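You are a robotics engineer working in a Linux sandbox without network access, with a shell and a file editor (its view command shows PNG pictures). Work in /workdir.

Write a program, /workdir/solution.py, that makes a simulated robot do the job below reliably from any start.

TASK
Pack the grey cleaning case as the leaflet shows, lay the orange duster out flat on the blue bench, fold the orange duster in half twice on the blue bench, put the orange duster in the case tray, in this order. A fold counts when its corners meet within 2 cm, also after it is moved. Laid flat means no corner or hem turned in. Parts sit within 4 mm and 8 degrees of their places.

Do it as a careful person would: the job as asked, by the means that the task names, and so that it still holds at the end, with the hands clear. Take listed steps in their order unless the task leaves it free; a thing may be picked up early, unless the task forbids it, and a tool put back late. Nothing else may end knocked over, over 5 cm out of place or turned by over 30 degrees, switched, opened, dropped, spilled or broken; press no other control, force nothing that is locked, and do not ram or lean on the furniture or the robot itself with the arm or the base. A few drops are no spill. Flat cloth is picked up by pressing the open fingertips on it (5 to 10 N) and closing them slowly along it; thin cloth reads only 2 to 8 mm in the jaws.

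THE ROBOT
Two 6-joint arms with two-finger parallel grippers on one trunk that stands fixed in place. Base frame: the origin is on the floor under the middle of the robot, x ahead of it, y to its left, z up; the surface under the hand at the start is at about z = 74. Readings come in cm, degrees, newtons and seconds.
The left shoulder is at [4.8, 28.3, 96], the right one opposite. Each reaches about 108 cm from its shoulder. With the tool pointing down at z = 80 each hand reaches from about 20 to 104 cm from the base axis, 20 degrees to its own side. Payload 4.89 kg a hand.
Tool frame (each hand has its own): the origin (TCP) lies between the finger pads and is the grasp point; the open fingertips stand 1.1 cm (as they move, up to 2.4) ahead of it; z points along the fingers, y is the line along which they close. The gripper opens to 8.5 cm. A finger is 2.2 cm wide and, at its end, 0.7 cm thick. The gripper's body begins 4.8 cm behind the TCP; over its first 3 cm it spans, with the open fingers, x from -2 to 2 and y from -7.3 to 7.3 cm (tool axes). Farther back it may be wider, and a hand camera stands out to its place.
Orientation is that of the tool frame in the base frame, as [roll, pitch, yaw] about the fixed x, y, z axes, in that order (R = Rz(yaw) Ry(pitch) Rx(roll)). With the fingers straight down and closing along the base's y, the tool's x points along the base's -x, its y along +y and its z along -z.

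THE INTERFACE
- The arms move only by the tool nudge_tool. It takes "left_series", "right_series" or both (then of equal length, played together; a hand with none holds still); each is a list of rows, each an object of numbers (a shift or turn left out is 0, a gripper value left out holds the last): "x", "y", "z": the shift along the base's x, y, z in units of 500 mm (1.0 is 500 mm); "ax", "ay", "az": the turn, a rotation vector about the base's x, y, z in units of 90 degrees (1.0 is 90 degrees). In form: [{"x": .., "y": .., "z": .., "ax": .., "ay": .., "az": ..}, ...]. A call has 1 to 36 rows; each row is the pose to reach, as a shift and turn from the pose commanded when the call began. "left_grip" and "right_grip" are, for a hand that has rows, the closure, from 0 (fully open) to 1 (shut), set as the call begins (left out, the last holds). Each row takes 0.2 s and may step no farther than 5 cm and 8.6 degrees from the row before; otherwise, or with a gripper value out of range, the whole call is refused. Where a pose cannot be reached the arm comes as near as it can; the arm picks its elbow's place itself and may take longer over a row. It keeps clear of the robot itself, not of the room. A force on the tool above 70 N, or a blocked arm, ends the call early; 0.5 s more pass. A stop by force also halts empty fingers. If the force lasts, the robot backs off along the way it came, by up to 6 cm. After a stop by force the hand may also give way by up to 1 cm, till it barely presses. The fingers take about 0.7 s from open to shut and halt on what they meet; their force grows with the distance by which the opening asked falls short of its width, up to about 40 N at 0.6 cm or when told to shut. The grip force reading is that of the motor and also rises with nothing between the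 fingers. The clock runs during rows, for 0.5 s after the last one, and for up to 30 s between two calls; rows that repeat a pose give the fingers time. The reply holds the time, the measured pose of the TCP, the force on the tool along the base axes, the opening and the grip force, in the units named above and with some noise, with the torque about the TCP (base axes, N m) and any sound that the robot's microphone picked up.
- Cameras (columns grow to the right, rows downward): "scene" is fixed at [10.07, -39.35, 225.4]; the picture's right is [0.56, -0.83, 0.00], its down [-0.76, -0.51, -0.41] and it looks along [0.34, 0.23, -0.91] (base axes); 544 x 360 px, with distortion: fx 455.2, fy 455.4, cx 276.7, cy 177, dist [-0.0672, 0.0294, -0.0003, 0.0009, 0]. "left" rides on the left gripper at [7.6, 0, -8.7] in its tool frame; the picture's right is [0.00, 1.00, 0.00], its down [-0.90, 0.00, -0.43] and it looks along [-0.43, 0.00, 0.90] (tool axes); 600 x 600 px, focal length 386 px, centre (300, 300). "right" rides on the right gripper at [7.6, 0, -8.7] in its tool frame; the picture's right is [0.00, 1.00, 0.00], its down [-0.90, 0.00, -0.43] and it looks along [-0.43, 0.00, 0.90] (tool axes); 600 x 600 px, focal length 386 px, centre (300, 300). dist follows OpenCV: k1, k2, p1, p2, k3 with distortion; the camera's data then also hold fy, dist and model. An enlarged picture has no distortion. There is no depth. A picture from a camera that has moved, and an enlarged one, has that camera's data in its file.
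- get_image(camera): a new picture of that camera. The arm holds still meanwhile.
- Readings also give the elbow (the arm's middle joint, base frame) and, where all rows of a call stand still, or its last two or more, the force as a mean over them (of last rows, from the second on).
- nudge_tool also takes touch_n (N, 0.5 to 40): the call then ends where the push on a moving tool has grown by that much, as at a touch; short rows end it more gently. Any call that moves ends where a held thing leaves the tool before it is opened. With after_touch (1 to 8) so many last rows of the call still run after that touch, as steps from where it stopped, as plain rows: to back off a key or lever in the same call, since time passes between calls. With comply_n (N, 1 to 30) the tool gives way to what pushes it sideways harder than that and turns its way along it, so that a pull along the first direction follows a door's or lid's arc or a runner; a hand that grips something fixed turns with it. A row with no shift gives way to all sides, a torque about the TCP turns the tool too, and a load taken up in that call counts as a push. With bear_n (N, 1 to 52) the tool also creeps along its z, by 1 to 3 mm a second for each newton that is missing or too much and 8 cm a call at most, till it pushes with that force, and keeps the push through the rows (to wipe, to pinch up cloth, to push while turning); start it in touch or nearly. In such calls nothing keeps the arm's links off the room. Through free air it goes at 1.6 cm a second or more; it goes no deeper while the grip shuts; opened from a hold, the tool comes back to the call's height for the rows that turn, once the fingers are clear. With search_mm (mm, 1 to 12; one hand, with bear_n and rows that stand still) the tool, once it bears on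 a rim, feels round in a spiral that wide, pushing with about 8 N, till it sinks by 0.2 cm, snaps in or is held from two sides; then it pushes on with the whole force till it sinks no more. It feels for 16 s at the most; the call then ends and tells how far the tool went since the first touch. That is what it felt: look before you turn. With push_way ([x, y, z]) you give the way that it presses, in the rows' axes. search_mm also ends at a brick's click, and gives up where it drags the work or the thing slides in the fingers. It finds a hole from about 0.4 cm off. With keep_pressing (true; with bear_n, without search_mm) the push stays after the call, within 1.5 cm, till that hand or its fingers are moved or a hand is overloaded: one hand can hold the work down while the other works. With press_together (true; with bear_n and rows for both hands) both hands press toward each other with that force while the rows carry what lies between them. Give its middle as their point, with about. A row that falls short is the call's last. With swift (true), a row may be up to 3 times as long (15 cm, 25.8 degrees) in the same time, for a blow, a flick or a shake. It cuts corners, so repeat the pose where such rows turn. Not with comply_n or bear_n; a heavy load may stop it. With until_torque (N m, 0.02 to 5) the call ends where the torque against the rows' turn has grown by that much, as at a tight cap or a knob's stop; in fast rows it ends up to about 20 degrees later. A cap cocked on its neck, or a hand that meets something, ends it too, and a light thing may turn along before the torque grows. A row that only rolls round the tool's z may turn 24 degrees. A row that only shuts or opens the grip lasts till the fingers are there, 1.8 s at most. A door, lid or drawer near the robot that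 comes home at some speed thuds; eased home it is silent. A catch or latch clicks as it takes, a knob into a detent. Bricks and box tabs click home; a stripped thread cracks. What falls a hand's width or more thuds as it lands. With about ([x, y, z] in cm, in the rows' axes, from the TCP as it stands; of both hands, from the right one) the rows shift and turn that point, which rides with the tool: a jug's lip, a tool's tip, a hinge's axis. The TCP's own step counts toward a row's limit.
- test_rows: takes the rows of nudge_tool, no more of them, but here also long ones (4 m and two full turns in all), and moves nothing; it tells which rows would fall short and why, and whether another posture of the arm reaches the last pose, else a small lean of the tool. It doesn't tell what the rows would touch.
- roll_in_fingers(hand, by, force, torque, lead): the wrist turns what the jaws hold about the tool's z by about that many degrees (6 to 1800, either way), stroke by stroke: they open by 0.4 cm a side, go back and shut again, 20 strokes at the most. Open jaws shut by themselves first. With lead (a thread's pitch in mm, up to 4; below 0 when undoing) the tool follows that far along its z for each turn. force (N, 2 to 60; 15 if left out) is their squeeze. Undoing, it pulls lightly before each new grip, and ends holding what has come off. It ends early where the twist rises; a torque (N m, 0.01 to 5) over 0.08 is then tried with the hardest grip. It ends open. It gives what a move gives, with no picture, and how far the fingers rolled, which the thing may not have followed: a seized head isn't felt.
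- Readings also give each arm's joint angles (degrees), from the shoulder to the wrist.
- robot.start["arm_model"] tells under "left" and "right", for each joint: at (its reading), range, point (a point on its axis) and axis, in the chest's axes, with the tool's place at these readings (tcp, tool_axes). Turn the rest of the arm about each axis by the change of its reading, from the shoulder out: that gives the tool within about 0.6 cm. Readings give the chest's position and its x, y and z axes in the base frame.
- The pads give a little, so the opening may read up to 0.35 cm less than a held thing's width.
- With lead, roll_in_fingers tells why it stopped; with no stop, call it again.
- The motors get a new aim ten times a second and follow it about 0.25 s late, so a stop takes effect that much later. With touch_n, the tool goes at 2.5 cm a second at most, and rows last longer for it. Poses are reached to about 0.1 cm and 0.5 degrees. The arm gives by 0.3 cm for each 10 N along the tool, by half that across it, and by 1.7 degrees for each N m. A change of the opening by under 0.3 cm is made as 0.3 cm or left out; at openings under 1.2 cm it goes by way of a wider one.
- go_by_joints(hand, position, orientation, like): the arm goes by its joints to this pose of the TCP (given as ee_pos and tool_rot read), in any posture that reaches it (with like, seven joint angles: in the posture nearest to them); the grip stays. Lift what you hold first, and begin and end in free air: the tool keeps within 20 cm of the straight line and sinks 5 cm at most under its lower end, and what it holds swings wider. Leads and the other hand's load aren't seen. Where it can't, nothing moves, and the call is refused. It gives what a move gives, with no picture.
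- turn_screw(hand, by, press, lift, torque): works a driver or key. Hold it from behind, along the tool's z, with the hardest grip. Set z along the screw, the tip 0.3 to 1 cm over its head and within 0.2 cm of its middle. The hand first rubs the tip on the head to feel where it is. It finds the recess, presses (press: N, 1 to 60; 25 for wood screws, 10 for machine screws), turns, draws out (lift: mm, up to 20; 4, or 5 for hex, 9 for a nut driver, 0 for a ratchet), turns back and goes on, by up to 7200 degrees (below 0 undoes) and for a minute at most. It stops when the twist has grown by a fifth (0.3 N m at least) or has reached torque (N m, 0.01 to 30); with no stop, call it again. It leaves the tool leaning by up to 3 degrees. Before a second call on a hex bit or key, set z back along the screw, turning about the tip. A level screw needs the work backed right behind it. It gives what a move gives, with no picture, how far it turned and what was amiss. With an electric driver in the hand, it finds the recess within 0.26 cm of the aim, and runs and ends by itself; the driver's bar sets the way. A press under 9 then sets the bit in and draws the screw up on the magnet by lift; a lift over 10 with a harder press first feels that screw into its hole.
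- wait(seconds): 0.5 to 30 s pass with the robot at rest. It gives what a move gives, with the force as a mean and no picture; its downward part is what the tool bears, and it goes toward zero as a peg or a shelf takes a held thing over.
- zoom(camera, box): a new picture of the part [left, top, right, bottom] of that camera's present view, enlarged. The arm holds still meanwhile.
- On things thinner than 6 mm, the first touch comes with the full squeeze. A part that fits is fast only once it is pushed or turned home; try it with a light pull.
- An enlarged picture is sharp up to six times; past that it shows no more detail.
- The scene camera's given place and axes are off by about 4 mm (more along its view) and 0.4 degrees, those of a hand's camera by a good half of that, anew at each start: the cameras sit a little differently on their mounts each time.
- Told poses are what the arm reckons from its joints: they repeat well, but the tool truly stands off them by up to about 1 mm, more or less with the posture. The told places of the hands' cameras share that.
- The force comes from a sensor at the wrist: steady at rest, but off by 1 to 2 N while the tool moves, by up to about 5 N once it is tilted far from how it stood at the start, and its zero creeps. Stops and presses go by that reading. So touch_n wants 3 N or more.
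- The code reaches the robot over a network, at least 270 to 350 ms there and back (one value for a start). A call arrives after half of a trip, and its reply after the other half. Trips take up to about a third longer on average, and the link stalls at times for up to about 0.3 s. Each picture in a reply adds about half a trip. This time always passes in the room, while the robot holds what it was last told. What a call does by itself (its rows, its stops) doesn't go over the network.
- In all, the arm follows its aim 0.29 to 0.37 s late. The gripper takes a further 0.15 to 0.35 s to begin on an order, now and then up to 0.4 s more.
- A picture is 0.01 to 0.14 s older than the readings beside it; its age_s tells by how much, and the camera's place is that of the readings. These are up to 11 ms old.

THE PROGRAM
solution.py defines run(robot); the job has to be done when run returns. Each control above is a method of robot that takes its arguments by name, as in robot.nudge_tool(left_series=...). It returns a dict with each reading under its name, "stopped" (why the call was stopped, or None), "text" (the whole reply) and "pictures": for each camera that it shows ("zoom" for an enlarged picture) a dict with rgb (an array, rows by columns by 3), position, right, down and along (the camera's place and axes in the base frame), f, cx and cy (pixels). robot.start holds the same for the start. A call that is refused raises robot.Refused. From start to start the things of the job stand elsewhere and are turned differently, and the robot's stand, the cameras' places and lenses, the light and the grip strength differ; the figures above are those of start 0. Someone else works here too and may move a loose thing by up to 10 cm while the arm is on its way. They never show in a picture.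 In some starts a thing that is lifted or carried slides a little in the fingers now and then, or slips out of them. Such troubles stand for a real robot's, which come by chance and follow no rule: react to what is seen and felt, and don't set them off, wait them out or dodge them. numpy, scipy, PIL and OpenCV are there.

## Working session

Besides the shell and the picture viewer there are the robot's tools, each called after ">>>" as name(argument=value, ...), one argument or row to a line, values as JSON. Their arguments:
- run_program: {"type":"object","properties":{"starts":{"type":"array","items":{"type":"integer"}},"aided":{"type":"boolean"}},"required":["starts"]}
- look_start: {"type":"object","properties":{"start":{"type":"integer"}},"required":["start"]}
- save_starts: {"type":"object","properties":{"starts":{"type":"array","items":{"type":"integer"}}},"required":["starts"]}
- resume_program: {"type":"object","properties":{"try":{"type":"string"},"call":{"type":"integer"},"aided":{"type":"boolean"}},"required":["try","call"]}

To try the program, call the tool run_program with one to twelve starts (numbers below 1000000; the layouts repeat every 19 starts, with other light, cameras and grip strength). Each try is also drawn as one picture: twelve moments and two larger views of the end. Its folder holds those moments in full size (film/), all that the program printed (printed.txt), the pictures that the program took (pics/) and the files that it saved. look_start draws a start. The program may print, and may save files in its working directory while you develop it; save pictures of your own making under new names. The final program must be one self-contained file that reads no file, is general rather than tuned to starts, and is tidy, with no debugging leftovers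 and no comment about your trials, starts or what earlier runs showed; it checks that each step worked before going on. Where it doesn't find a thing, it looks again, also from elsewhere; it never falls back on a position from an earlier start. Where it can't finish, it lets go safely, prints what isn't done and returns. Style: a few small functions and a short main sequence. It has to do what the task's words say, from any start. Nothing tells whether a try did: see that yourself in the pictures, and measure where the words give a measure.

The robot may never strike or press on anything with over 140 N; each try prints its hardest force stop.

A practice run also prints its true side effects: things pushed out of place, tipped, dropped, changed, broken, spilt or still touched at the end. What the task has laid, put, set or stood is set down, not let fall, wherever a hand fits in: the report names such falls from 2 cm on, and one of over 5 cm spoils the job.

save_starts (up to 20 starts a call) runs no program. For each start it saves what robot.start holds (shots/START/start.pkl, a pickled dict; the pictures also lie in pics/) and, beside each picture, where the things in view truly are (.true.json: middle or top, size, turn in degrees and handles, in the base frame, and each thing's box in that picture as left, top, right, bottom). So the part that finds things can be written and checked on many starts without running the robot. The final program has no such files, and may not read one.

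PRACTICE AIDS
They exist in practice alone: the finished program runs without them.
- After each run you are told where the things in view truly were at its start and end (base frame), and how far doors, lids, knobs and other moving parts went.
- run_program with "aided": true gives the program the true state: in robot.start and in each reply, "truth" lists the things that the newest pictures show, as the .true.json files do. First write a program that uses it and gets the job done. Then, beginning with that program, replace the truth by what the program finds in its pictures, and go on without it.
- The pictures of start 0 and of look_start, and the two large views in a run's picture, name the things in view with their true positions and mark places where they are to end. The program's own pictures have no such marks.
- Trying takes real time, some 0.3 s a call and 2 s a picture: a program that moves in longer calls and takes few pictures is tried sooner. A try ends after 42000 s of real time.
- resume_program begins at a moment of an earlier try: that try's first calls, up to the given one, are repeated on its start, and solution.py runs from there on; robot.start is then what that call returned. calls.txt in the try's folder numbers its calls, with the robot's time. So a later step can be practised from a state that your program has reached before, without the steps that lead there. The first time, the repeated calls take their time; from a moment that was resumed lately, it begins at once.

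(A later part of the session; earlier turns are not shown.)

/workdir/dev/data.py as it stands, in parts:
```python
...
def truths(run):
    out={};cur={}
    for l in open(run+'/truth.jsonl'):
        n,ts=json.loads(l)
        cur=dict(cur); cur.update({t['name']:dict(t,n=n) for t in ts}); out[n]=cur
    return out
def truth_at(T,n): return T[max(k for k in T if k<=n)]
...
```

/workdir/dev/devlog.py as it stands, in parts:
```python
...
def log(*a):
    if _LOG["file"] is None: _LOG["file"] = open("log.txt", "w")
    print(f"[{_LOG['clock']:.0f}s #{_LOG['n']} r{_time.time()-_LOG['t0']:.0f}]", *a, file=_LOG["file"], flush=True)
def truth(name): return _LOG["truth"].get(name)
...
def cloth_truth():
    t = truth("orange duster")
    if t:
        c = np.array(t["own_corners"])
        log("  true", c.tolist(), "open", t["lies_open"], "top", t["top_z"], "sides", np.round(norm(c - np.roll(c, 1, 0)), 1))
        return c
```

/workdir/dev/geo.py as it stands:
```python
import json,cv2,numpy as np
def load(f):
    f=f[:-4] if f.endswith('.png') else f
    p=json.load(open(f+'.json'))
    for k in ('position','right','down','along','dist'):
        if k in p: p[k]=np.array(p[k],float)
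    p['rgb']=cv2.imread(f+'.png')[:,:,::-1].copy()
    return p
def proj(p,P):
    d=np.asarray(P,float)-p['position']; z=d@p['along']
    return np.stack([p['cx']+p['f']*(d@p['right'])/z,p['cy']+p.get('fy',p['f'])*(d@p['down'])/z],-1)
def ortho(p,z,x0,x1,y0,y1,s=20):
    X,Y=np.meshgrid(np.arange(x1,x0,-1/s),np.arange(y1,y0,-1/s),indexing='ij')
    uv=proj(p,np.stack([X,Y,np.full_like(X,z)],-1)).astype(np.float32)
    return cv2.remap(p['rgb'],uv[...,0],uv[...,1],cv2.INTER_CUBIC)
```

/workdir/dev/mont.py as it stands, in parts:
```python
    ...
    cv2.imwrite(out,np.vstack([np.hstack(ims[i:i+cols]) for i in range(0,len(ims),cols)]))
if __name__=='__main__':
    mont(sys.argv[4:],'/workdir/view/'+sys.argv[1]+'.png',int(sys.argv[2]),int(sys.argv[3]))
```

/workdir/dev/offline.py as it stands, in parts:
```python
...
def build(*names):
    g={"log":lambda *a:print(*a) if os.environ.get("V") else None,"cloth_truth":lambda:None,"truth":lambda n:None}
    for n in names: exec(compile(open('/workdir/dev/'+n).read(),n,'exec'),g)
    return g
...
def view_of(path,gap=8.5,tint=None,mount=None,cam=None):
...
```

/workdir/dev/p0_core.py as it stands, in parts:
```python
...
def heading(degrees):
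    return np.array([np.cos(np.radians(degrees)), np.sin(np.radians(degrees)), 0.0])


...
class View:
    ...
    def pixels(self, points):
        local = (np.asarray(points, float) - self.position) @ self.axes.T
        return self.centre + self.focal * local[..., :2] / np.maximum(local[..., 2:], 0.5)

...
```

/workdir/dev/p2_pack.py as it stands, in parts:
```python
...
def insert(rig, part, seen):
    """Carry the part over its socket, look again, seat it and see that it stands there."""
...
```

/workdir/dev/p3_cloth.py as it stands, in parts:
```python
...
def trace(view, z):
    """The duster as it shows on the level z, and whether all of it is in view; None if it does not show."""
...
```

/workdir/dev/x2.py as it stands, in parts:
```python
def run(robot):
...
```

>>> run_program(
  starts=[0,1,3,4,5,6,8,9,10,11,13,15],
  aided=true,
)

```text
start 0: the program ran to its end; ended at 807 s after 312 calls; force stops 0; side effects: none; picture: runs/007_start0/film.png
truly, at the start (base frame, cm): contact cleaner can middle [36.7, 38.3, 80.2], turned 99.0 degrees; swab tube middle [36.3, 12.9, 78.4], turned 127.0 degrees; polish jar middle [40.7, -2.4, 76.7], turned -133.0 degrees; dusting brush middle [48.4, 22.5, 74.8], turned -128.0 degrees; spirit bottle middle [43.9, 13.0, 78.1], turned -72.0 degrees; dial oil vial middle [49.8, -7.9, 77.9], turned -105.0 degrees; orange duster middle [60.5, 20.9, 75.8], its own corners [[56.3, 20.9, 74.1], [57.4, 9.4, 74.7], [54.6, 17.8, 76.2], [69.0, 28.7, 74.1]], 22% lying open; blue bench top [69.8, -13.5, 74.0], turned -90.0 degrees; case tray top [49.7, -44.0, 74.4], turned -90.0 degrees; grey cleaning case middle [53.3, -44.0, 75.8], turned -90.0 degrees; leaflet middle [87.8, -42.9, 87.3], turned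 -101.0 degrees
truly, at the end (base frame, cm): contact cleaner can middle [60.6, -30.2, 80.8], turned -110.0 degrees; swab tube middle [61.6, -34.7, 79.0], turned 94.0 degrees; polish jar middle [62.5, -39.0, 77.4], turned -121.0 degrees; dusting brush middle [63.4, -42.8, 80.7], turned -78.0 degrees; spirit bottle middle [64.1, -46.3, 78.7], turned -60.0 degrees; dial oil vial middle [64.9, -50.0, 78.5], turned -132.0 degrees; orange duster middle [53.2, 6.7, 75.2], its own corners [[52.7, 20.9, 74.1], [62.1, 3.2, 74.1], [53.1, -1.2, 75.1], [45.9, 1.6, 74.2]], 41% lying open; blue bench top [69.8, -13.5, 74.0], turned -90.0 degrees; case tray top [49.0, -42.6, 74.4], turned -78.0 degrees; grey cleaning case middle [52.5, -41.8, 75.8], turned -78.0 degrees
packed 567.6 229 [ 52.59 -41.79  12.13]
not done: the duster does not lie flat

start 1: the program ran to its end; ended at 576 s after 218 calls; force stops 0; side effects: none; picture: runs/007_start1/film.png
truly, at the start (base frame, cm): contact cleaner can middle [49.5, 24.0, 80.2], turned -93.0 degrees; swab tube middle [60.4, 14.9, 78.4], turned -42.0 degrees; polish jar middle [41.0, 25.6, 76.7], turned 8.0 degrees; dusting brush middle [50.6, 35.9, 74.8], turned -91.0 degrees; spirit bottle middle [42.7, 39.6, 78.1], turned -165.0 degrees; dial oil vial middle [40.6, 17.8, 77.9], turned -119.0 degrees; orange duster middle [66.6, 31.3, 76.0], its own corners [[61.9, 30.1, 74.1], [69.9, 23.9, 74.1], [62.1, 25.6, 79.4], [71.8, 44.1, 74.3]], 24% lying open; blue bench top [69.8, 1.5, 74.0], turned -90.0 degrees; case tray top [49.7, -29.0, 74.4], turned -90.0 degrees; grey cleaning case middle [53.3, -29.0, 75.8], turned -90.0 degrees; leaflet middle [86.7, -23.3, 87.3], turned -72.0 degrees
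truly, at the end (base frame, cm): contact cleaner can middle [63.6, -19.0, 80.8], turned -124.0 degrees; swab tube middle [63.5, -23.6, 79.0], turned -42.0 degrees; polish jar middle [63.4, -28.1, 77.4], turned 9.0 degrees; dusting brush middle [63.4, -32.0, 80.7], turned -91.0 degrees; spirit bottle middle [63.4, -35.7, 78.7], turned -31.0 degrees; dial oil vial middle [63.3, -39.2, 78.5], turned 150.0 degrees; orange duster middle [55.7, 18.1, 75.0], its own corners [[53.7, 0.2, 74.5], [60.9, 23.0, 74.1], [54.9, 32.7, 74.4], [58.8, 16.4, 74.2]], 45% lying open; blue bench top [69.8, 1.5, 74.0], turned -90.0 degrees; case tray top [49.5, -28.5, 74.4], turned -91.0 degrees; grey cleaning case middle [53.1, -28.6, 75.8], turned -91.0 degrees; leaflet middle [86.7, -23.3, 87.3], turned -72.0 degrees
packed 330.4 135 [ 53.09 -28.63  -0.1 ]
not done: the duster does not lie flat

start 3: the program ran to its end; ended at 697 s after 262 calls; force stops 0; side effects: none; picture: runs/007_start3/film.png
truly, at the start (base frame, cm): contact cleaner can middle [49.1, 33.6, 80.2], turned -89.0 degrees; swab tube middle [44.9, 0.9, 78.4], turned 133.0 degrees; polish jar middle [57.0, 7.4, 76.7], turned 74.0 degrees; dusting brush middle [56.8, 24.8, 74.8], turned -117.0 degrees; spirit bottle middle [50.3, 40.6, 78.1], turned 8.0 degrees; dial oil vial middle [51.6, 16.1, 77.9], turned -91.0 degrees; orange duster middle [69.6, 23.5, 76.1], its own corners [[65.3, 21.3, 74.1], [71.4, 15.5, 74.1], [63.8, 23.5, 74.7], [72.0, 34.8, 74.1]], 23% lying open; blue bench top [74.8, -3.5, 74.0], turned -90.0 degrees; case tray top [54.7, -34.0, 74.4], turned -90.0 degrees; grey cleaning case middle [58.3, -34.0, 75.8], turned -90.0 degrees; leaflet middle [87.1, -39.0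, 87.3], turned -87.0 degrees
truly, at the end (base frame, cm): contact cleaner can middle [68.6, -24.0, 80.8], turned 57.0 degrees; swab tube middle [68.5, -28.4, 79.0], turned 123.0 degrees; polish jar middle [68.6, -32.8, 77.4], turned 76.0 degrees; dusting brush middle [68.6, -36.9, 80.7], turned -90.0 degrees; spirit bottle middle [68.6, -40.4, 78.7], turned 8.0 degrees; dial oil vial middle [68.6, -44.1, 78.5], turned 79.0 degrees; orange duster middle [60.7, 12.8, 74.2], its own corners [[71.5, 1.7, 74.1], [73.7, 26.5, 75.0], [46.2, 26.5, 74.4], [51.2, 3.2, 74.1]], 95% lying open; blue bench top [74.8, -3.5, 74.0], turned -90.0 degrees; case tray top [54.7, -33.6, 74.4], turned -90.0 degrees; grey cleaning case middle [58.3, -33.6, 75.8], turned -90.0 degrees
packed 463.9 181 [ 58.33 -33.54  -0.06]
not done: the duster does not lie flat

start 4: the program ran to its end; ended at 549 s after 208 calls; force stops 0; side effects: none; picture: runs/007_start4/film.png
truly, at the start (base frame, cm): contact cleaner can middle [41.2, 48.8, 80.2], turned 16.0 degrees; swab tube middle [57.1, 14.3, 78.4], turned 71.0 degrees; polish jar middle [53.2, 8.3, 76.7], turned 114.0 degrees; dusting brush middle [52.2, 35.9, 74.8], turned -76.0 degrees; spirit bottle middle [44.1, 38.8, 78.1], turned 20.0 degrees; dial oil vial middle [54.1, 27.3, 77.9], turned -90.0 degrees; orange duster middle [65.6, 38.1, 76.1], its own corners [[61.2, 39.3, 74.1], [64.4, 28.3, 74.1], [59.3, 35.7, 76.6], [73.4, 48.2, 74.5]], 20% lying open; blue bench top [69.8, 1.5, 74.0], turned -90.0 degrees; case tray top [49.7, -29.0, 74.4], turned -90.0 degrees; grey cleaning case middle [53.3, -29.0, 75.8], turned -90.0 degrees; leaflet middle [79.4, -28.3, 87.3], turned -91.0 degrees
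truly, at the end (base frame, cm): dial oil vial middle [63.5, -39.6, 78.5], turned -136.0 degrees; orange duster middle [53.4, 18.8, 74.2], its own corners [[39.5, 4.8, 74.1], [66.8, 5.0, 74.9], [67.8, 32.6, 74.7], [44.1, 28.8, 74.1]], 93% lying open; blue bench top [69.8, 1.5, 74.0], turned -90.0 degrees; grey cleaning case middle [53.3, -29.0, 75.8], turned -90.0 degrees
packed 309.4 129 [ 53.23 -28.86  -0.31]
not done: the duster does not lie flat

start 5: the program ran to its end; ended at 738 s after 279 calls; force stops 0; side effects: none; picture: runs/007_start5/film.png
truly, at the start (base frame, cm): contact cleaner can middle [65.4, 51.2, 80.2], turned 158.0 degrees; swab tube middle [65.3, 19.1, 78.4], turned 90.0 degrees; polish jar middle [48.8, 25.1, 76.7], turned 86.0 degrees; dusting brush middle [54.9, 38.2, 74.8], turned -110.0 degrees; spirit bottle middle [63.1, 9.5, 78.1], turned -180.0 degrees; dial oil vial middle [65.3, 24.9, 77.9], turned -127.0 degrees; orange duster middle [72.8, 34.3, 76.2], its own corners [[67.3, 34.0, 74.1], [72.2, 23.7, 74.1], [67.5, 34.7, 78.0], [78.5, 45.2, 74.1]], 20% lying open; blue bench top [79.8, 1.5, 74.0], turned -90.0 degrees; case tray top [59.7, -29.0, 74.4], turned -90.0 degrees; grey cleaning case middle [63.3, -29.0, 75.8], turned -90.0 degrees; leaflet middle [92.7, -29.9, 87.3], turned -95.0 degrees
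truly, at the end (base frame, cm): contact cleaner can middle [72.7, -15.2, 80.8], turned 165.0 degrees; polish jar middle [73.8, -23.9, 77.4], turned 93.0 degrees; dusting brush middle [74.2, -28.0, 80.7], turned -83.0 degrees; spirit bottle middle [74.7, -31.4, 78.7], turned -167.0 degrees; dial oil vial middle [75.0, -35.1, 78.5], turned -136.0 degrees; orange duster middle [74.1, 21.6, 74.6], its own corners [[68.0, 38.8, 74.1], [63.7, 13.2, 75.4], [72.7, 4.4, 74.3], [68.7, 31.8, 74.1]], 52% lying open; blue bench top [79.8, 1.5, 74.0], turned -90.0 degrees; case tray top [60.0, -26.3, 74.4], turned -83.0 degrees; grey cleaning case middle [63.5, -25.9, 75.8], turned -83.0 degrees; leaflet middle [92.7, -29.9, 87.3], turned -95.0 degrees
packed 507.1 200 [ 63.63 -25.91   6.83]
not done: the duster does not lie flat

start 6: the program ran to its end; ended at 579 s after 223 calls; force stops 0; side effects: none; picture: runs/007_start6/film.png
truly, at the start (base frame, cm): contact cleaner can middle [70.4, 41.8, 80.2], turned 47.0 degrees; swab tube middle [66.6, 11.9, 78.4], turned 165.0 degrees; polish jar middle [56.5, 39.6, 76.7], turned -58.0 degrees; dusting brush middle [69.3, 27.7, 74.8], turned -85.0 degrees; spirit bottle middle [58.3, 20.2, 78.1], turned -130.0 degrees; dial oil vial middle [63.1, 1.7, 77.9], turned -122.0 degrees; orange duster middle [79.5, 34.2, 76.2], its own corners [[73.8, 33.9, 74.1], [78.8, 23.9, 74.1], [74.2, 30.8, 76.8], [86.4, 45.2, 74.1]], 23% lying open; blue bench top [84.8, -3.5, 74.0], turned -90.0 degrees; case tray top [64.7, -34.0, 74.4], turned -90.0 degrees; grey cleaning case middle [68.3, -34.0, 75.8], turned -90.0 degrees
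truly, at the end (base frame, cm): contact cleaner can middle [78.7, -24.4, 80.8], turned 93.0 degrees; swab tube middle [78.6, -28.9, 79.0], turned 166.0 degrees; polish jar middle [78.7, -33.2, 77.4], turned -57.0 degrees; dusting brush middle [78.6, -37.3, 80.7], turned -90.0 degrees; spirit bottle middle [78.6, -40.8, 78.7], turned -130.0 degrees; dial oil vial middle [78.6, -44.6, 78.5], turned -122.0 degrees; orange duster middle [69.5, 14.1, 74.2], its own corners [[82.0, 30.2, 74.4], [54.4, 25.2, 74.4], [57.2, -2.0, 74.1], [82.2, 4.5, 74.2]], 94% lying open; blue bench top [84.8, -3.5, 74.0], turned -90.0 degrees; case tray top [64.7, -34.0, 74.4], turned -90.0 degrees
packed 354.2 147 [ 68.32 -33.85  -0.05]
not done: the duster does not lie flat

start 8: the program ran to its end; ended at 956 s after 385 calls; force stops 0; side effects: none; picture: runs/007_start8/film.png
truly, at the start (base frame, cm): contact cleaner can middle [57.0, 30.1, 80.2], turned 4.0 degrees; swab tube middle [57.6, 1.8, 78.4], turned -130.0 degrees; polish jar middle [56.9, 40.9, 76.7], turned 18.0 degrees; dusting brush middle [65.6, 30.0, 74.8], turned -78.0 degrees; spirit bottle middle [71.0, 39.5, 78.1], turned 9.0 degrees; dial oil vial middle [58.2, -4.0, 77.9], turned -83.0 degrees; orange duster middle [79.9, 22.9, 75.6], its own corners [[75.7, 23.4, 74.1], [78.6, 13.8, 74.1], [72.0, 23.4, 74.1], [89.0, 33.4, 74.1]], 23% lying open; blue bench top [84.8, -8.5, 74.0], turned -90.0 degrees; case tray top [64.7, -39.0, 74.4], turned -90.0 degrees
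truly, at the end (base frame, cm): contact cleaner can middle [78.3, -29.1, 80.8], turned 138.0 degrees; swab tube middle [78.1, -33.8, 79.0], turned -131.0 degrees; polish jar middle [78.1, -38.1, 77.4], turned 34.0 degrees; dusting brush middle [78.1, -42.1, 80.7], turned 89.0 degrees; spirit bottle middle [78.0, -45.7, 78.7], turned 8.0 degrees; dial oil vial middle [78.0, -49.3, 78.5], turned -84.0 degrees; orange duster middle [66.3, 7.4, 74.5], its own corners [[81.8, 20.3, 74.6], [54.6, 19.0, 74.1], [57.8, -3.0, 74.1], [75.1, -7.5, 75.5]], 78% lying open; blue bench top [84.8, -8.5, 74.0], turned -90.0 degrees; case tray top [64.2, -38.6, 74.4], turned -91.0 degrees; grey cleaning case middle [67.8, -38.7, 75.8], turned -91.0 degrees
packed 737.4 310 [ 67.89 -38.51  -0.75]
not done: the duster does not lie flat

start 9: the program ran to its end; ended at 616 s after 259 calls; force stops 0; side effects: none; picture: runs/007_start9/film.png
truly, at the start (base frame, cm): contact cleaner can middle [37.2, 42.9, 80.2], turned -151.0 degrees; swab tube middle [47.3, 30.1, 78.4], turned 97.0 degrees; polish jar middle [48.7, -7.9, 76.7], turned -124.0 degrees; dusting brush middle [36.9, 19.3, 74.8], turned -76.0 degrees; spirit bottle middle [40.2, 3.6, 78.1], turned 159.0 degrees; dial oil vial middle [36.3, -4.8, 77.9], turned -75.0 degrees; orange duster middle [63.4, 23.4, 75.8], its own corners [[58.1, 24.2, 74.1], [58.5, 13.0, 74.3], [62.9, 25.0, 76.2], [71.5, 34.2, 74.2]], 26% lying open; blue bench top [64.8, -8.5, 74.0], turned -90.0 degrees; case tray top [44.7, -39.0, 74.4], turned -90.0 degrees; grey cleaning case middle [48.3, -39.0, 75.8], turned -90.0 degrees; leaflet middle [79.0, -42.1, 87.3], turned -78.0 degrees
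truly, at the end (base frame, cm): contact cleaner can middle [58.1, -28.9, 80.8], turned 51.0 degrees; swab tube middle [58.0, -33.5, 79.0], turned 67.0 degrees; polish jar middle [58.2, -37.9, 77.4], turned -123.0 degrees; dusting brush middle [39.3, -35.7, 75.0], turned 152.0 degrees; spirit bottle middle [40.2, 3.6, 78.1], turned 159.0 degrees; dial oil vial middle [36.3, -4.8, 77.9], turned -75.0 degrees; orange duster middle [63.4, 23.4, 75.8], its own corners [[58.1, 24.2, 74.1], [58.5, 13.0, 74.3], [62.9, 25.0, 76.2], [71.5, 34.2, 74.2]], 26% lying open; blue bench top [64.8, -8.5, 74.0], turned -90.0 degrees; case tray top [44.1, -38.7, 74.4], turned -90.0 degrees; grey cleaning case middle [47.7, -38.7, 75.8], turned -90.0 degrees; leaflet middle [79.0, -42.1, 87.3], turned -78.0 degrees
not done: the dusting brush is not packed

start 10: the program ran to its end; ended at 490 s after 208 calls; force stops 0; side effects: none; picture: runs/007_start10/film.png
truly, at the start (base frame, cm): contact cleaner can middle [56.8, 49.0, 80.2], turned 7.0 degrees; swab tube middle [69.9, 5.6, 78.4], turned -34.0 degrees; polish jar middle [63.2, 19.3, 76.7], turned -94.0 degrees; dusting brush middle [61.7, 30.0, 74.8], turned -69.0 degrees; spirit bottle middle [49.0, 36.6, 78.1], turned 24.0 degrees; dial oil vial middle [62.4, 13.0, 77.9], turned -126.0 degrees; orange duster middle [75.5, 38.8, 75.8], its own corners [[70.4, 38.0, 74.1], [75.0, 27.7, 74.1], [69.8, 33.9, 75.5], [83.6, 49.5, 74.7]], 26% lying open; blue bench top [79.8, 1.5, 74.0], turned -90.0 degrees; case tray top [59.7, -29.0, 74.4], turned -90.0 degrees; grey cleaning case middle [63.3, -29.0, 75.8], turned -90.0 degrees; leaflet middle [92.5, -30.9, 87.3], turned -100.0 degrees
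truly, at the end (base frame, cm): contact cleaner can middle [71.6, -5.4, 80.8], turned 19.0 degrees; swab tube middle [62.8, -19.7, 75.7], turned 113.0 degrees; polish jar middle [63.2, 19.3, 76.7], turned -94.0 degrees; dusting brush middle [61.7, 30.0, 74.8], turned -69.0 degrees; spirit bottle middle [49.0, 36.6, 78.1], turned 24.0 degrees; dial oil vial middle [62.4, 13.0, 77.9], turned -126.0 degrees; orange duster middle [75.5, 38.8, 75.8], its own corners [[70.4, 38.0, 74.1], [75.0, 27.7, 74.1], [69.8, 33.9, 75.5], [83.6, 49.5, 74.7]], 26% lying open; blue bench top [79.8, 1.5, 74.0], turned -90.0 degrees; case tray top [60.1, -17.8, 74.4], turned -77.0 degrees; grey cleaning case middle [63.6, -17.0, 75.8], turned -77.0 degrees; leaflet middle [92.5, -30.9, 87.3], turned -100.0 degrees
not done: the swab tube is not packed

start 11: the program ran to its end; ended at 632 s after 236 calls; force stops 0; side effects: none; picture: runs/007_start11/film.png
truly, at the start (base frame, cm): contact cleaner can middle [53.3, 28.5, 80.2], turned 115.0 degrees; swab tube middle [57.6, -3.9, 78.4], turned -156.0 degrees; polish jar middle [53.9, 8.9, 76.7], turned 18.0 degrees; dusting brush middle [62.6, 19.9, 74.8], turned -67.0 degrees; spirit bottle middle [69.9, 38.0, 78.1], turned 137.0 degrees; dial oil vial middle [56.1, -8.8, 77.9], turned -98.0 degrees; orange duster middle [75.5, 21.9, 76.3], its own corners [[70.4, 20.7, 74.1], [76.4, 11.8, 74.1], [75.9, 14.3, 79.2], [80.3, 35.0, 74.1]], 22% lying open; blue bench top [79.8, -13.5, 74.0], turned -90.0 degrees; case tray top [59.7, -44.0, 74.4], turned -90.0 degrees; grey cleaning case middle [63.3, -44.0, 75.8], turned -90.0 degrees; leaflet middle [94.7, -38.6, 87.3], turned -78.0 degrees
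truly, at the end (base frame, cm): contact cleaner can middle [73.4, -34.2, 80.8], turned 70.0 degrees; swab tube middle [73.3, -38.8, 79.0], turned -157.0 degrees; polish jar middle [73.2, -43.3, 77.4], turned 17.0 degrees; dusting brush middle [73.2, -47.3, 80.7], turned -91.0 degrees; spirit bottle middle [73.1, -50.7, 78.7], turned 137.0 degrees; dial oil vial middle [73.1, -54.4, 78.5], turned -99.0 degrees; orange duster middle [67.6, 5.4, 74.3], its own corners [[79.1, 17.7, 74.6], [56.4, 21.3, 74.1], [52.1, -7.0, 74.5], [78.9, -9.0, 74.8]], 88% lying open; blue bench top [79.8, -13.5, 74.0], turned -90.0 degrees; leaflet middle [94.7, -38.6, 87.3], turned -78.0 degrees; grey cleaning case middle [62.9, -43.8, 75.8], turned -91.0 degrees
packed 384.5 154 [ 62.97 -43.72  -0.89]
not done: the duster does not lie flat

start 13: the program ran to its end; ended at 684 s after 252 calls; force stops 0; side effects: none; picture: runs/007_start13/film.png
truly, at the start (base frame, cm): contact cleaner can middle [58.9, 35.0, 80.2], turned 18.0 degrees; swab tube middle [56.2, 27.0, 78.4], turned 159.0 degrees; polish jar middle [45.7, 19.7, 76.7], turned -148.0 degrees; dusting brush middle [51.7, 16.0, 74.8], turned -84.0 degrees; spirit bottle middle [56.1, -7.3, 78.1], turned 90.0 degrees; dial oil vial middle [57.7, 18.1, 77.9], turned -113.0 degrees; orange duster middle [73.0, 18.7, 75.9], its own corners [[67.6, 18.4, 74.1], [73.0, 9.3, 74.1], [84.5, 14.0, 74.1], [77.0, 29.7, 74.1]], 29% lying open; blue bench top [74.8, -8.5, 74.0], turned -90.0 degrees; case tray top [54.7, -39.0, 74.4], turned -90.0 degrees; grey cleaning case middle [58.3, -39.0, 75.8], turned -90.0 degrees
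truly, at the end (base frame, cm): contact cleaner can middle [68.7, -28.5, 80.8], turned 2.0 degrees; swab tube middle [68.5, -33.2, 79.0], turned -81.0 degrees; polish jar middle [68.5, -37.6, 77.4], turned -73.0 degrees; dusting brush middle [68.5, -41.6, 80.7], turned -91.0 degrees; spirit bottle middle [68.4, -45.2, 78.7], turned 90.0 degrees; dial oil vial middle [68.3, -48.8, 78.5], turned 68.0 degrees; orange duster middle [61.1, 4.7, 74.5], its own corners [[44.7, 14.0, 74.5], [58.5, -4.5, 74.1], [68.4, -8.3, 74.1], [72.1, 17.1, 74.6]], 72% lying open; blue bench top [74.8, -8.5, 74.0], turned -90.0 degrees; case tray top [54.6, -38.0, 74.4], turned -91.0 degrees
packed 457.5 174 [ 57.78 -38.75  -0.04]
not done: the duster does not lie flat

start 15: the program ran to its end; ended at 631 s after 249 calls; force stops 0; side effects: none; picture: runs/007_start15/film.png
truly, at the start (base frame, cm): contact cleaner can middle [67.4, -4.0, 80.2], turned 37.0 degrees; swab tube middle [68.7, 8.8, 78.4], turned 114.0 degrees; polish jar middle [58.1, 38.5, 76.7], turned 47.0 degrees; dusting brush middle [56.8, 18.7, 74.8], turned -98.0 degrees; spirit bottle middle [69.2, 31.4, 78.1], turned -158.0 degrees; dial oil vial middle [67.0, 13.5, 77.9], turned -61.0 degrees; orange duster middle [81.1, 23.1, 75.9], its own corners [[77.1, 23.9, 74.1], [84.1, 16.5, 74.1], [77.0, 20.4, 79.8], [84.5, 35.8, 74.5]], 23% lying open; blue bench top [84.8, -8.5, 74.0], turned -90.0 degrees; case tray top [64.7, -39.0, 74.4], turned -90.0 degrees; grey cleaning case middle [68.3, -39.0, 75.8], turned -90.0 degrees
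truly, at the end (base frame, cm): contact cleaner can middle [78.8, -29.3, 80.8], turned 36.0 degrees; polish jar middle [78.6, -38.4, 77.4], turned 123.0 degrees; dusting brush middle [78.7, -42.4, 80.7], turned -90.0 degrees; spirit bottle middle [78.7, -45.8, 78.7], turned -158.0 degrees; dial oil vial middle [78.6, -49.5, 78.5], turned -61.0 degrees; orange duster middle [75.3, 9.2, 74.5], its own corners [[57.3, 0.2, 74.1], [72.5, 21.6, 74.1], [79.3, 18.9, 76.6], [84.1, -6.0, 74.1]], 73% lying open; blue bench top [84.8, -8.5, 74.0], turned -90.0 degrees; grey cleaning case middle [68.3, -39.0, 75.8], turned -90.0 degrees
packed 407.2 174 [ 68.39 -38.91  -0.14]
not done: the duster does not lie flat
```

```bash
cd /workdir; cat > /tmp/cl.sh <<'E'
#!/bin/bash
# cloth log of a try, short
sed -n '/\] duster /,$p' /workdir/runs/$1/log.txt | sed -E 's/ r[0-9]+\]/]/; s/np.float64\(([^)]*)\)/\1/g; s/^\[[0-9]+s (#[0-9]+)\]/\1/; s/ corners \[\[.*//; s/true \[\[.*\]\] open/open/; s/pinched \{(.*)\} \[\[.*/pinched \1/; s/\(\[[^]]*\], /(/g' | tr -d "'" | awk '/ duster /{printf "\n"} {sub(/^#[0-9]+ +(hem|pinched|taut|open)/,substr($2,1,4)); printf "%s | ", $0}' | cut -c1-300; echo
E
chmod +x /tmp/cl.sh; for s in 3 4 6 0 1; do echo "== $s"; /tmp/cl.sh 007_start$s; done; tail -1 runs/007_start3/log.txt | cut -c1-40
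```

```text
== 3

#183 duster 185 sides [ 9.5 15.   7.8 21. ] | open 0.23 top 80.5 sides [15.1  8.4 11.1 14. ] | pinc left: (18, 0.36) | 
#192 duster 261 sides [29.1  6.7 29.   7.4] | open 0.32 top 76.9 sides [11.5 16.4 25.5  5.5] | pinc right: (-23, 0.33) | 
#201 duster 315 sides [28.8  8.2 28.7  8.9] | open 0.38 top 77.7 sides [16.3 14.6 14.4 13. ] | hem -5.1 [(109), (59)] | pinc left: (-68, 0.93), right: (29, 0.33) | taut 22.6 26.1 [(0.87, -1.5), (0.27, 2.1)] | 
#213 duster 406 sides [26.6 12.9 29.7 10.7] | open 0.48 top 76.9 sides [27.6 11.1 25.3 10.3] | hem -2.8 [(102), (92)] | pinc left: (29, 0.27), right: (-29, 0.09) | #216 FAILED: the fingers did not pick up the duster | 
#221 duster 410 sides [ 9.9 26.  13.5 30. ] | open 0.49 top 76.8 sides [26.9 11.6 26.2 10.5] | hem -5.7 [(119), (99)] | pinc left: (28, 0.27), right: (-27, 0.33) | taut 19.2 21.7 [(0.27, -0.7), (0.21, 2.1)] | 
#233 duster 825 sides [26.8 27.4 28.6 27.1] | open 0.96 top 75.8 sides [27.7 27.3 28.7 27.4] | hem -0.4 [(90), (103)] | pinc left: (-49, 0.36), right: (40, 0.36) | taut 22.4 24.5 [(0.24, -0.2), (0.24, 1.5)] | 
#245 duster 829 sides [24.4 27.8 27.9 27.6] | open 0.97 top 75.1 sides [24.5 27.5 28.1 24.2] | hem -6.0 [(127), (107)] | pinc left: (-138, 0.24), right: (-43, 0.24) | taut 21.5 23.7 [(0.24, -0.9), (0.24, 2.7)] | 
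#257 duster 813 sides [27.8 24.3 25.2 27.7] | open 0.95 top 75.7 sides [20.2 24.7 28.  24.3] | pinc left: (46, 0.0) | #260 FAILED: the fingers did not pick up the duster | 

== 4

#131 duster 167 sides [18.9  6.8 21.4  5.4] | open 0.2 top 79.4 sides [15.1 11.5  9.3 19. ] | pinc left: (19, 0.28) | 
#140 duster 361 sides [ 8.4 28.7 10.6 30.5] | open 0.44 top 77.5 sides [20.3 12.5  9.7 25.8] | hem -4.5 [(129), (88)] | pinc left: (-103, 0.21), right: (-29, 0.64) | taut 23.2 26.6 [(0.21, -1.0), (0.37, 1.8)] | 
#152 duster 478 sides [32.2  6.8 22.7 27.4] | open 0.57 top 76.6 sides [20.9 18.1 23.4 27.8] | hem -1.2 [(97), (97)] | pinc left: (-1, 0.28), right: (86, 0.23) | #156 STOP stopped in row 12 (right hand): the held thing left the tool | 
#156 FAILED: the duster slipped out of the fingers | 
#161 duster 163 sides [10.5 13.7 11.8 10.9] | open 0.2 top 79.0 sides [ 5.3 11.8 16.3  8.5] | pinc left: (-32, 0.64) | 
#170 duster 262 sides [17.3 13.5 15.5 14.1] | open 0.32 top 78.0 sides [ 8.3  6.6 14.9  2.8] | pinc left: (4, 0.28) | 
#179 duster 410 sides [ 7.  34.7  6.8 30.6] | open 0.49 top 77.9 sides [22.9 15.7 21.1 15.8] | hem -11.0 [(130), (139)] | pinc right: (11, 0.32) | 
#188 duster 478 sides [31.   8.8 27.3 11.5] | open 0.56 top 77.6 sides [22.2 15.8 18.7 15.7] | hem -8.8 [(132), (129)] | pinc left: (-75, 0.28), right: (30, 0.44) | taut 21.0 25.7 [(0.23, -3.1), (0.23, 2.9)] | 
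#200 duster 621 sides [26.4 23.6 25.3 15.9] | open 0.72 top 76.4 sides [25.4 25.2 19.  14.1] | hem -4.4 [(124), (99)] | pinc left: (14, 0.48), right: (98, 0.32) | taut 20.1 22.2 [(0.23, -2.1), (0.21, 2.9)] | 

== 6

#149 duster 193 sides [21.2  3.7 19.8 11.2] | open 0.23 top 80.8 sides [16.9 11.2  8.7 19.1] | pinc left: (-57, 0.38) | 
#158 duster 311 sides [ 6.2 27.8  3.3 32.3] | open 0.38 top 77.8 sides [20.2 15.4 18.9 19.3] | pinc right: (36, 0.59) | 
#166 duster 197 sides [14.4 10.8 15.5 12.7] | open 0.25 top 79.9 sides [12.2  8.8  8.  13.4] | pinc left: (81, 0.28) | 
#175 duster 296 sides [ 4.5 22.4 14.3 25.5] | open 0.36 top 78.9 sides [ 1.8 18.   4.3 21.1] | pinc left: (36, 0.24) | 
#184 duster 342 sides [ 3.5 33.6  7.  31.6] | open 0.42 top 77.6 sides [15.2 12.3 20.4 20.2] | hem -7.5 [(129), (90)] | pinc left: (-43, 0.8), right: (-18, 0.73) | taut 20.9 21.3 [(0.38, -2.5), (0.24, 2.9)] | 
#196 duster 309 sides [ 3.7 34.2  5.4 32.3] | open 0.38 top 76.9 sides [16.9 15.  18.3 19.5] | pinc left: (45, 0.32) | 
#205 duster 417 sides [ 8.2 20.8 24.3 36.9] | open 0.51 top 76.7 sides [21.2 27.5 24.2 23.9] | hem -4.5 [(97), (79)] | pinc left: (-57, 0.28), right: (31, 0.17) | taut 18.4 19.4 [(0.28, -2.1), (0.17, 1.1)] | 
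#217 duster 791 sides [27.1 25.6 27.7 24.7] | open 0.92 top 76.1 sides [25.4 27.6 24.8 24.4] | hem -4.4 [(101), (108)] | pinc left: (-35, 0.0), right: (46, 0.28) | #220 FAILED: the fingers did not pick up the duster | 

== 0

#231 duster 179 sides [23.5  1.5 23.   3.9] | open 0.22 top 79.0 sides [14.9 11.6  9.  18.2] | pinc left: (-11, 0.24) | 
#240 duster 382 sides [12.1 29.7  4.7 31.1] | open 0.46 top 76.8 sides [14.2 21.  28.4  9.1] | hem -2.9 [(109), (98)] | pinc left: (-106, 0.31), right: (11, 0.36) | taut 23.4 26.2 [(0.29, -3.0), (0.31, 1.9)] | 
#252 duster 488 sides [12.4 27.8 20.9 28.1] | open 0.58 top 76.3 sides [28.5 20.8 26.   9.6] | hem 0.3 [(93), (90)] | pinc left: (-25, 0.19), right: (66, 0.0) | #255 FAILED: the fingers did not pick up the duster | 
#260 duster 488 sides [12.  28.2 19.8 28.1] | open 0.59 top 76.3 sides [28.5 20.1 26.5  8.8] | hem -2.8 [(116), (99)] | pinc left: (-24, 0.31), right: (60, 0.17) | #264 STOP stopped in row 4 (right hand): the held thing left the tool | 
#264 FAILED: the duster slipped out of the fingers | 
#270 duster 407 sides [ 5.2 24.8 20.3 26.9] | open 0.48 top 77.1 sides [22.5 20.6 23.2  7.7] | hem -3.2 [(90), (101)] | pinc left: (3, 0.31), right: (55, 0.24) | taut 20.6 26.4 [(0.31, -1.9), (0.24, 1.7)] | 
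#282 duster 472 sides [24.7 25.5 13.1 19.9] | open 0.57 top 76.8 sides [27.2 26.1 23.7  8.4] | hem -3.7 [(95), (103)] | pinc left: (-1, 0.41), right: (-79, 0.67) | taut 18.0 21.8 [(0.41, -2.0), (0.41, 1.5)] | 
#294 duster 493 sides [10.8 26.7 23.2 23.1] | open 0.59 top 76.4 sides [27.9 26.6 24.   9.6] | hem -5.2 [(101), (100)] | pinc left: (-109, 0.24), right: (-55, 0.65) | taut 19.1 21.0 [(0.24, -2.5), (0.31, 2.8)] | 
#306 duster 617 sides [27.3 16.3 27.2 23. ] | open 0.73 top 76.5 sides [27.7 26.8 23.4 10.9] | pinc left: (-34, 0.24) | 

== 1

#137 duster 202 sides [14.3  9.7 19.5  7.5] | open 0.24 top 80.3 sides [17.1 10.1  9.6 21.5] | pinc left: (-26, 0.28) | 
#146 duster 676 sides [28.6 15.8 28.6 28.1] | open 0.8 top 77.0 sides [18.6 20.9 29.2 28.6] | hem -1.3 [(94), (96)] | pinc left: (-99, 0.11), right: (-10, 0.36) | 
#150 FAILED: the duster slipped out of the fingers | 
#155 duster 241 sides [ 9.4 11.7 17.8 19.6] | open 0.3 top 78.2 sides [20.   5.3  4.3 17.9] | pinc left: (-69, 0.36) | 
#164 duster 372 sides [22.3 19.5 10.1 25.6] | open 0.45 top 77.5 sides [18.9 12.2 19.7  9.2] | hem -5.7 [(119), (92)] | pinc left: (-73, 0.45), right: (16, 0.25) | taut 23.0 26.5 [(0.39, -2.4), (0.25, 1.9)] | 
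#176 duster 448 sides [21.4 10.  22.1 30.5] | open 0.53 top 76.9 sides [18.7 24.3 25.2 11.8] | hem -4.6 [(77), (111)] | pinc left: (-36, 0.31), right: (-85, 0.28) | taut 20.0 23.8 [(0.31, -2.0), (0.25, 1.9)] | 
#188 duster 594 sides [18.4 26.3 27.3 23. ] | open 0.7 top 77.0 sides [26.6 27.6 26.   7.8] | hem -4.0 [(104), (110)] | pinc left: (-119, 0.28), right: (-29, 0.31) | taut 21.2 22.8 [(0.25, 0.0), (0.28, -0.7)] | 
#200 duster 673 sides [26.4 18.9 27.1 24.3] | open 0.79 top 77.1 sides [26.  23.7 26.2 12.1] | hem -6.9 [(118), (125)] | pinc left: (-51, 0.59), right: (26, 0.36) | taut 20.1 22.0 [(0.28, -0.9), (0.36, 1.5)] | 
#212 duster 658 sides [19.7 26.3 25.6 28.1] | open 0.77 top 76.9 sides [28.1 26.  26.8 12.7] | pinc left: (51, 0.28) | 

[691s #260 r799] FAILED: the fingers did
```

```bash
cd /workdir; cat > dev/cm.py <<'E'
"""montage of rectified duster pictures: cm.py cols size run[:from[:to]] ..."""
import sys; sys.path.insert(0,'/workdir/dev')
from offline import *; from data import *
def rect(run,n,size,span=48,z=74.2):
    v=view_of(pic(run,n)); d,w=trace(v,z)
    c=d.centre; g=(np.arange(size)-size/2)*span/size
    pts=np.stack(np.broadcast_arrays(c[0]-g[:,None],c[1]-g[None,:],z),-1)
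    px=v.pixels(pts).astype(np.float32)
    im=cv2.remap(np.ascontiguousarray(v.picture['rgb'][...,::-1]),px[...,0],px[...,1],cv2.INTER_CUBIC)
    P=lambda p:(int(size/2-(p[1]-c[1])*size/span),int(size/2-(p[0]-c[0])*size/span))
    if os.path.exists(run+'/truth.jsonl'):
        t=truth_at(truths(run),n).get('orange duster')
        for i,p in enumerate(t['own_corners']): cv2.circle(im,P(p),3,(0,0,0) if p[2]<74.5 else (255,255,255),-1)
    cv2.putText(im,f"{run.split('start')[-1]} #{n}",(4,14),0,0.5,(0,255,255),2)
    return im,P
if __name__=='__main__':
    cols,size=int(sys.argv[1]),int(sys.argv[2]); ims=[]; span=float(os.environ.get('SPAN',48))
    for a in sys.argv[3:]:
        a=a.split(':'); run='/workdir/runs/'+a[0]; lo=int(a[1]) if len(a)>1 else 0; hi=int(a[2]) if len(a)>2 else 9999
        im=None
        for l in open(run+'/log.txt'):
            m=re.match(r'\[\d+s #(\d+) r\d+\] (duster|pinched)',l)
            if not m or not lo<=int(m[1])<=hi: continue
            if m[2]=='duster': im,P=rect(run,int(m[1]),size,span); ims.append(im)
            elif im is not None:
                for x,y,yaw in re.findall(r'\(\[([-\d.]+), ([-\d.]+)\], (-?\d+)',l):
                    p=np.array([float(x),float(y),0]); e=2*heading(int(yaw)+90); cv2.line(im,P(p-e),P(p+e),(255,0,0),2)
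    while len(ims)%cols: ims.append(np.zeros_like(ims[0]))
    cv2.imwrite('/workdir/view/a.png',np.vstack([np.hstack(ims[i:i+cols]) for i in range(0,len(ims),cols)]))
E
python3 dev/cm.py 8 245 007_start3 007_start4 007_start6 007_start0 007_start1
```

```text
(no output)
```

View /workdir/view/a.png

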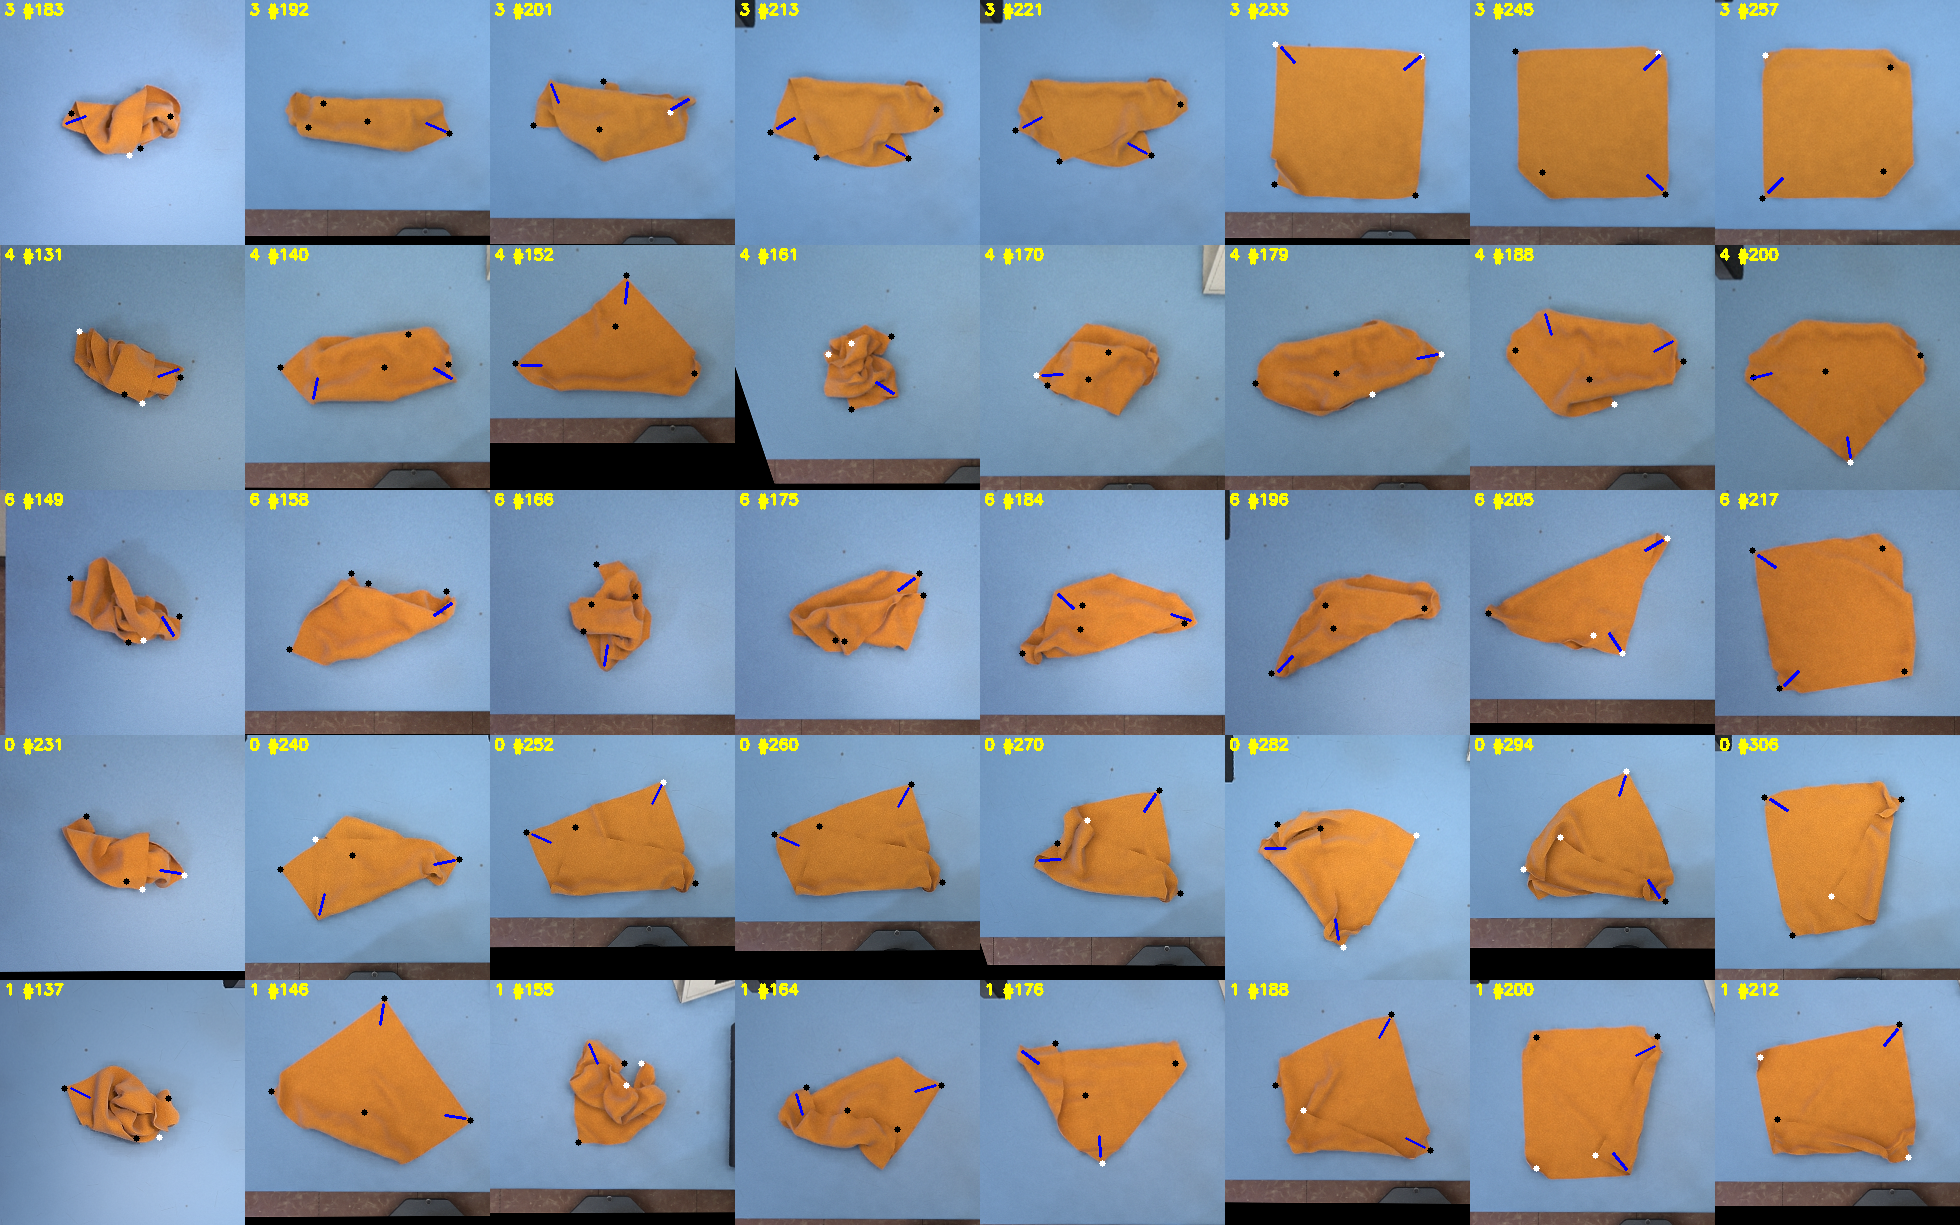

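```bash
cd /workdir; grep -hE "STOP|FAILED" runs/007_start*/log.txt | grep -B1 "duster slipped" | grep -c "left the tool"; for s in 5 8 11 13 15 6; do grep -E "pinched|taut|slipped|did not pick" runs/007_start$s/log.txt | grep -B2 -E "slipped|did not pick" | grep -vE "^--" | sed -E 's/np.float64//g; s/ r[0-9]+\]/]/' | cut -c1-170 | tail -6; done | grep -B1 FAILED | grep -v "^--" | head -24; grep -E "\] duster" runs/007_start3/log.txt | cut -d']' -f1 | tr '\n' ' '; grep calib runs/007_start3/log.txt
```

```text
5
[616s #238] pinched {'left': ([70.1, 19.5], -92, 0.2), 'right': ([52.3, 8.1], -64, 0.65)} [[74.08, 5.7], [74.18, 5.7]]
[621s #240] FAILED: the duster slipped out of the fingers
[700s #266] pinched {'left': ([65.9, 31.4], 26, 0.07), 'right': ([64.3, 4.5], -55, 0.31)} [[74.11, 4.6], [74.19, 8.2]]
[700s #266] FAILED: the fingers did not pick up the duster
[423s #181] FAILED: the dusting brush slipped out of the left hand 0.0 4.03
[804s #333] pinched {'left': ([69.7, 24.4], -5, 0.67), 'right': ([64.8, 3.1], -41, 0.0)} [[74.29, 9.8], [74.17, 9.9]]
[804s #333] FAILED: the fingers did not pick up the duster
[825s #341] pinched {'left': ([69.3, 24.6], -6, 0.36), 'right': ([65.1, 3.6], -38, 0.11)} [[74.32, 7.6], [74.17, 9.1]]
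[828s #342] FAILED: the duster slipped out of the fingers
[562s #213] pinched {'left': ([53.4, 15.6], 43, 0.16), 'right': ([57.5, -9.0], -19, 0.2)} [[74.51, 0.7], [74.43, 0.3]]
[565s #214] FAILED: the duster slipped out of the fingers
[589s #218] FAILED: the duster slipped out of the fingers
[649s #239] pinched {'left': ([49.1, 21.1], 38, 0.16), 'right': ([52.2, -3.1], -24, 0.24)} [[74.12, 1.1], [74.14, 6.9]]
[651s #240] FAILED: the duster slipped out of the fingers
[676s #249] pinched {'left': ([70.2, 15.6], -51, 0.48), 'right': ([46.8, 13.5], 65, 0.0)} [[74.07, 5.9], [74.17, 2.9]]
[676s #249] FAILED: the fingers did not pick up the duster
[511s #209] FAILED: the duster slipped out of the fingers
[598s #238] pinched {'left': ([59.6, 2.9], -60, 0.0), 'right': ([81.2, -2.6], 60, 0.37)} [[74.61, 1.5], [74.08, 6.3]]
[598s #238] FAILED: the fingers did not pick up the duster
[623s #246] pinched {'left': ([60.4, 1.8], -60, 0.0), 'right': ([82.3, -3.2], 43, 0.44)} [[74.46, 1.5], [74.05, 7.0]]
[623s #246] FAILED: the fingers did not pick up the duster
[571s #220] pinched {'left': ([79.7, 27.0], -35, 0.0), 'right': ([56.8, 22.3], 46, 0.28)} [[74.1, 5.9], [74.11, 6.0]]
[571s #220] FAILED: the fingers did not pick up the duster
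[467s #183 r356 [497s #192 r422 [525s #201 r473 [555s #213 r544 [579s #221 r586 [612s #233 r659 [645s #245 r719 [681s #257 r788 [19s #10 r16] calibration [  0.08   -0.011  -0.168   0.229   0.14    0.066  58.344 -34.09   -0.166] 0.01698566488507163 -0.016231884557149637 723
```

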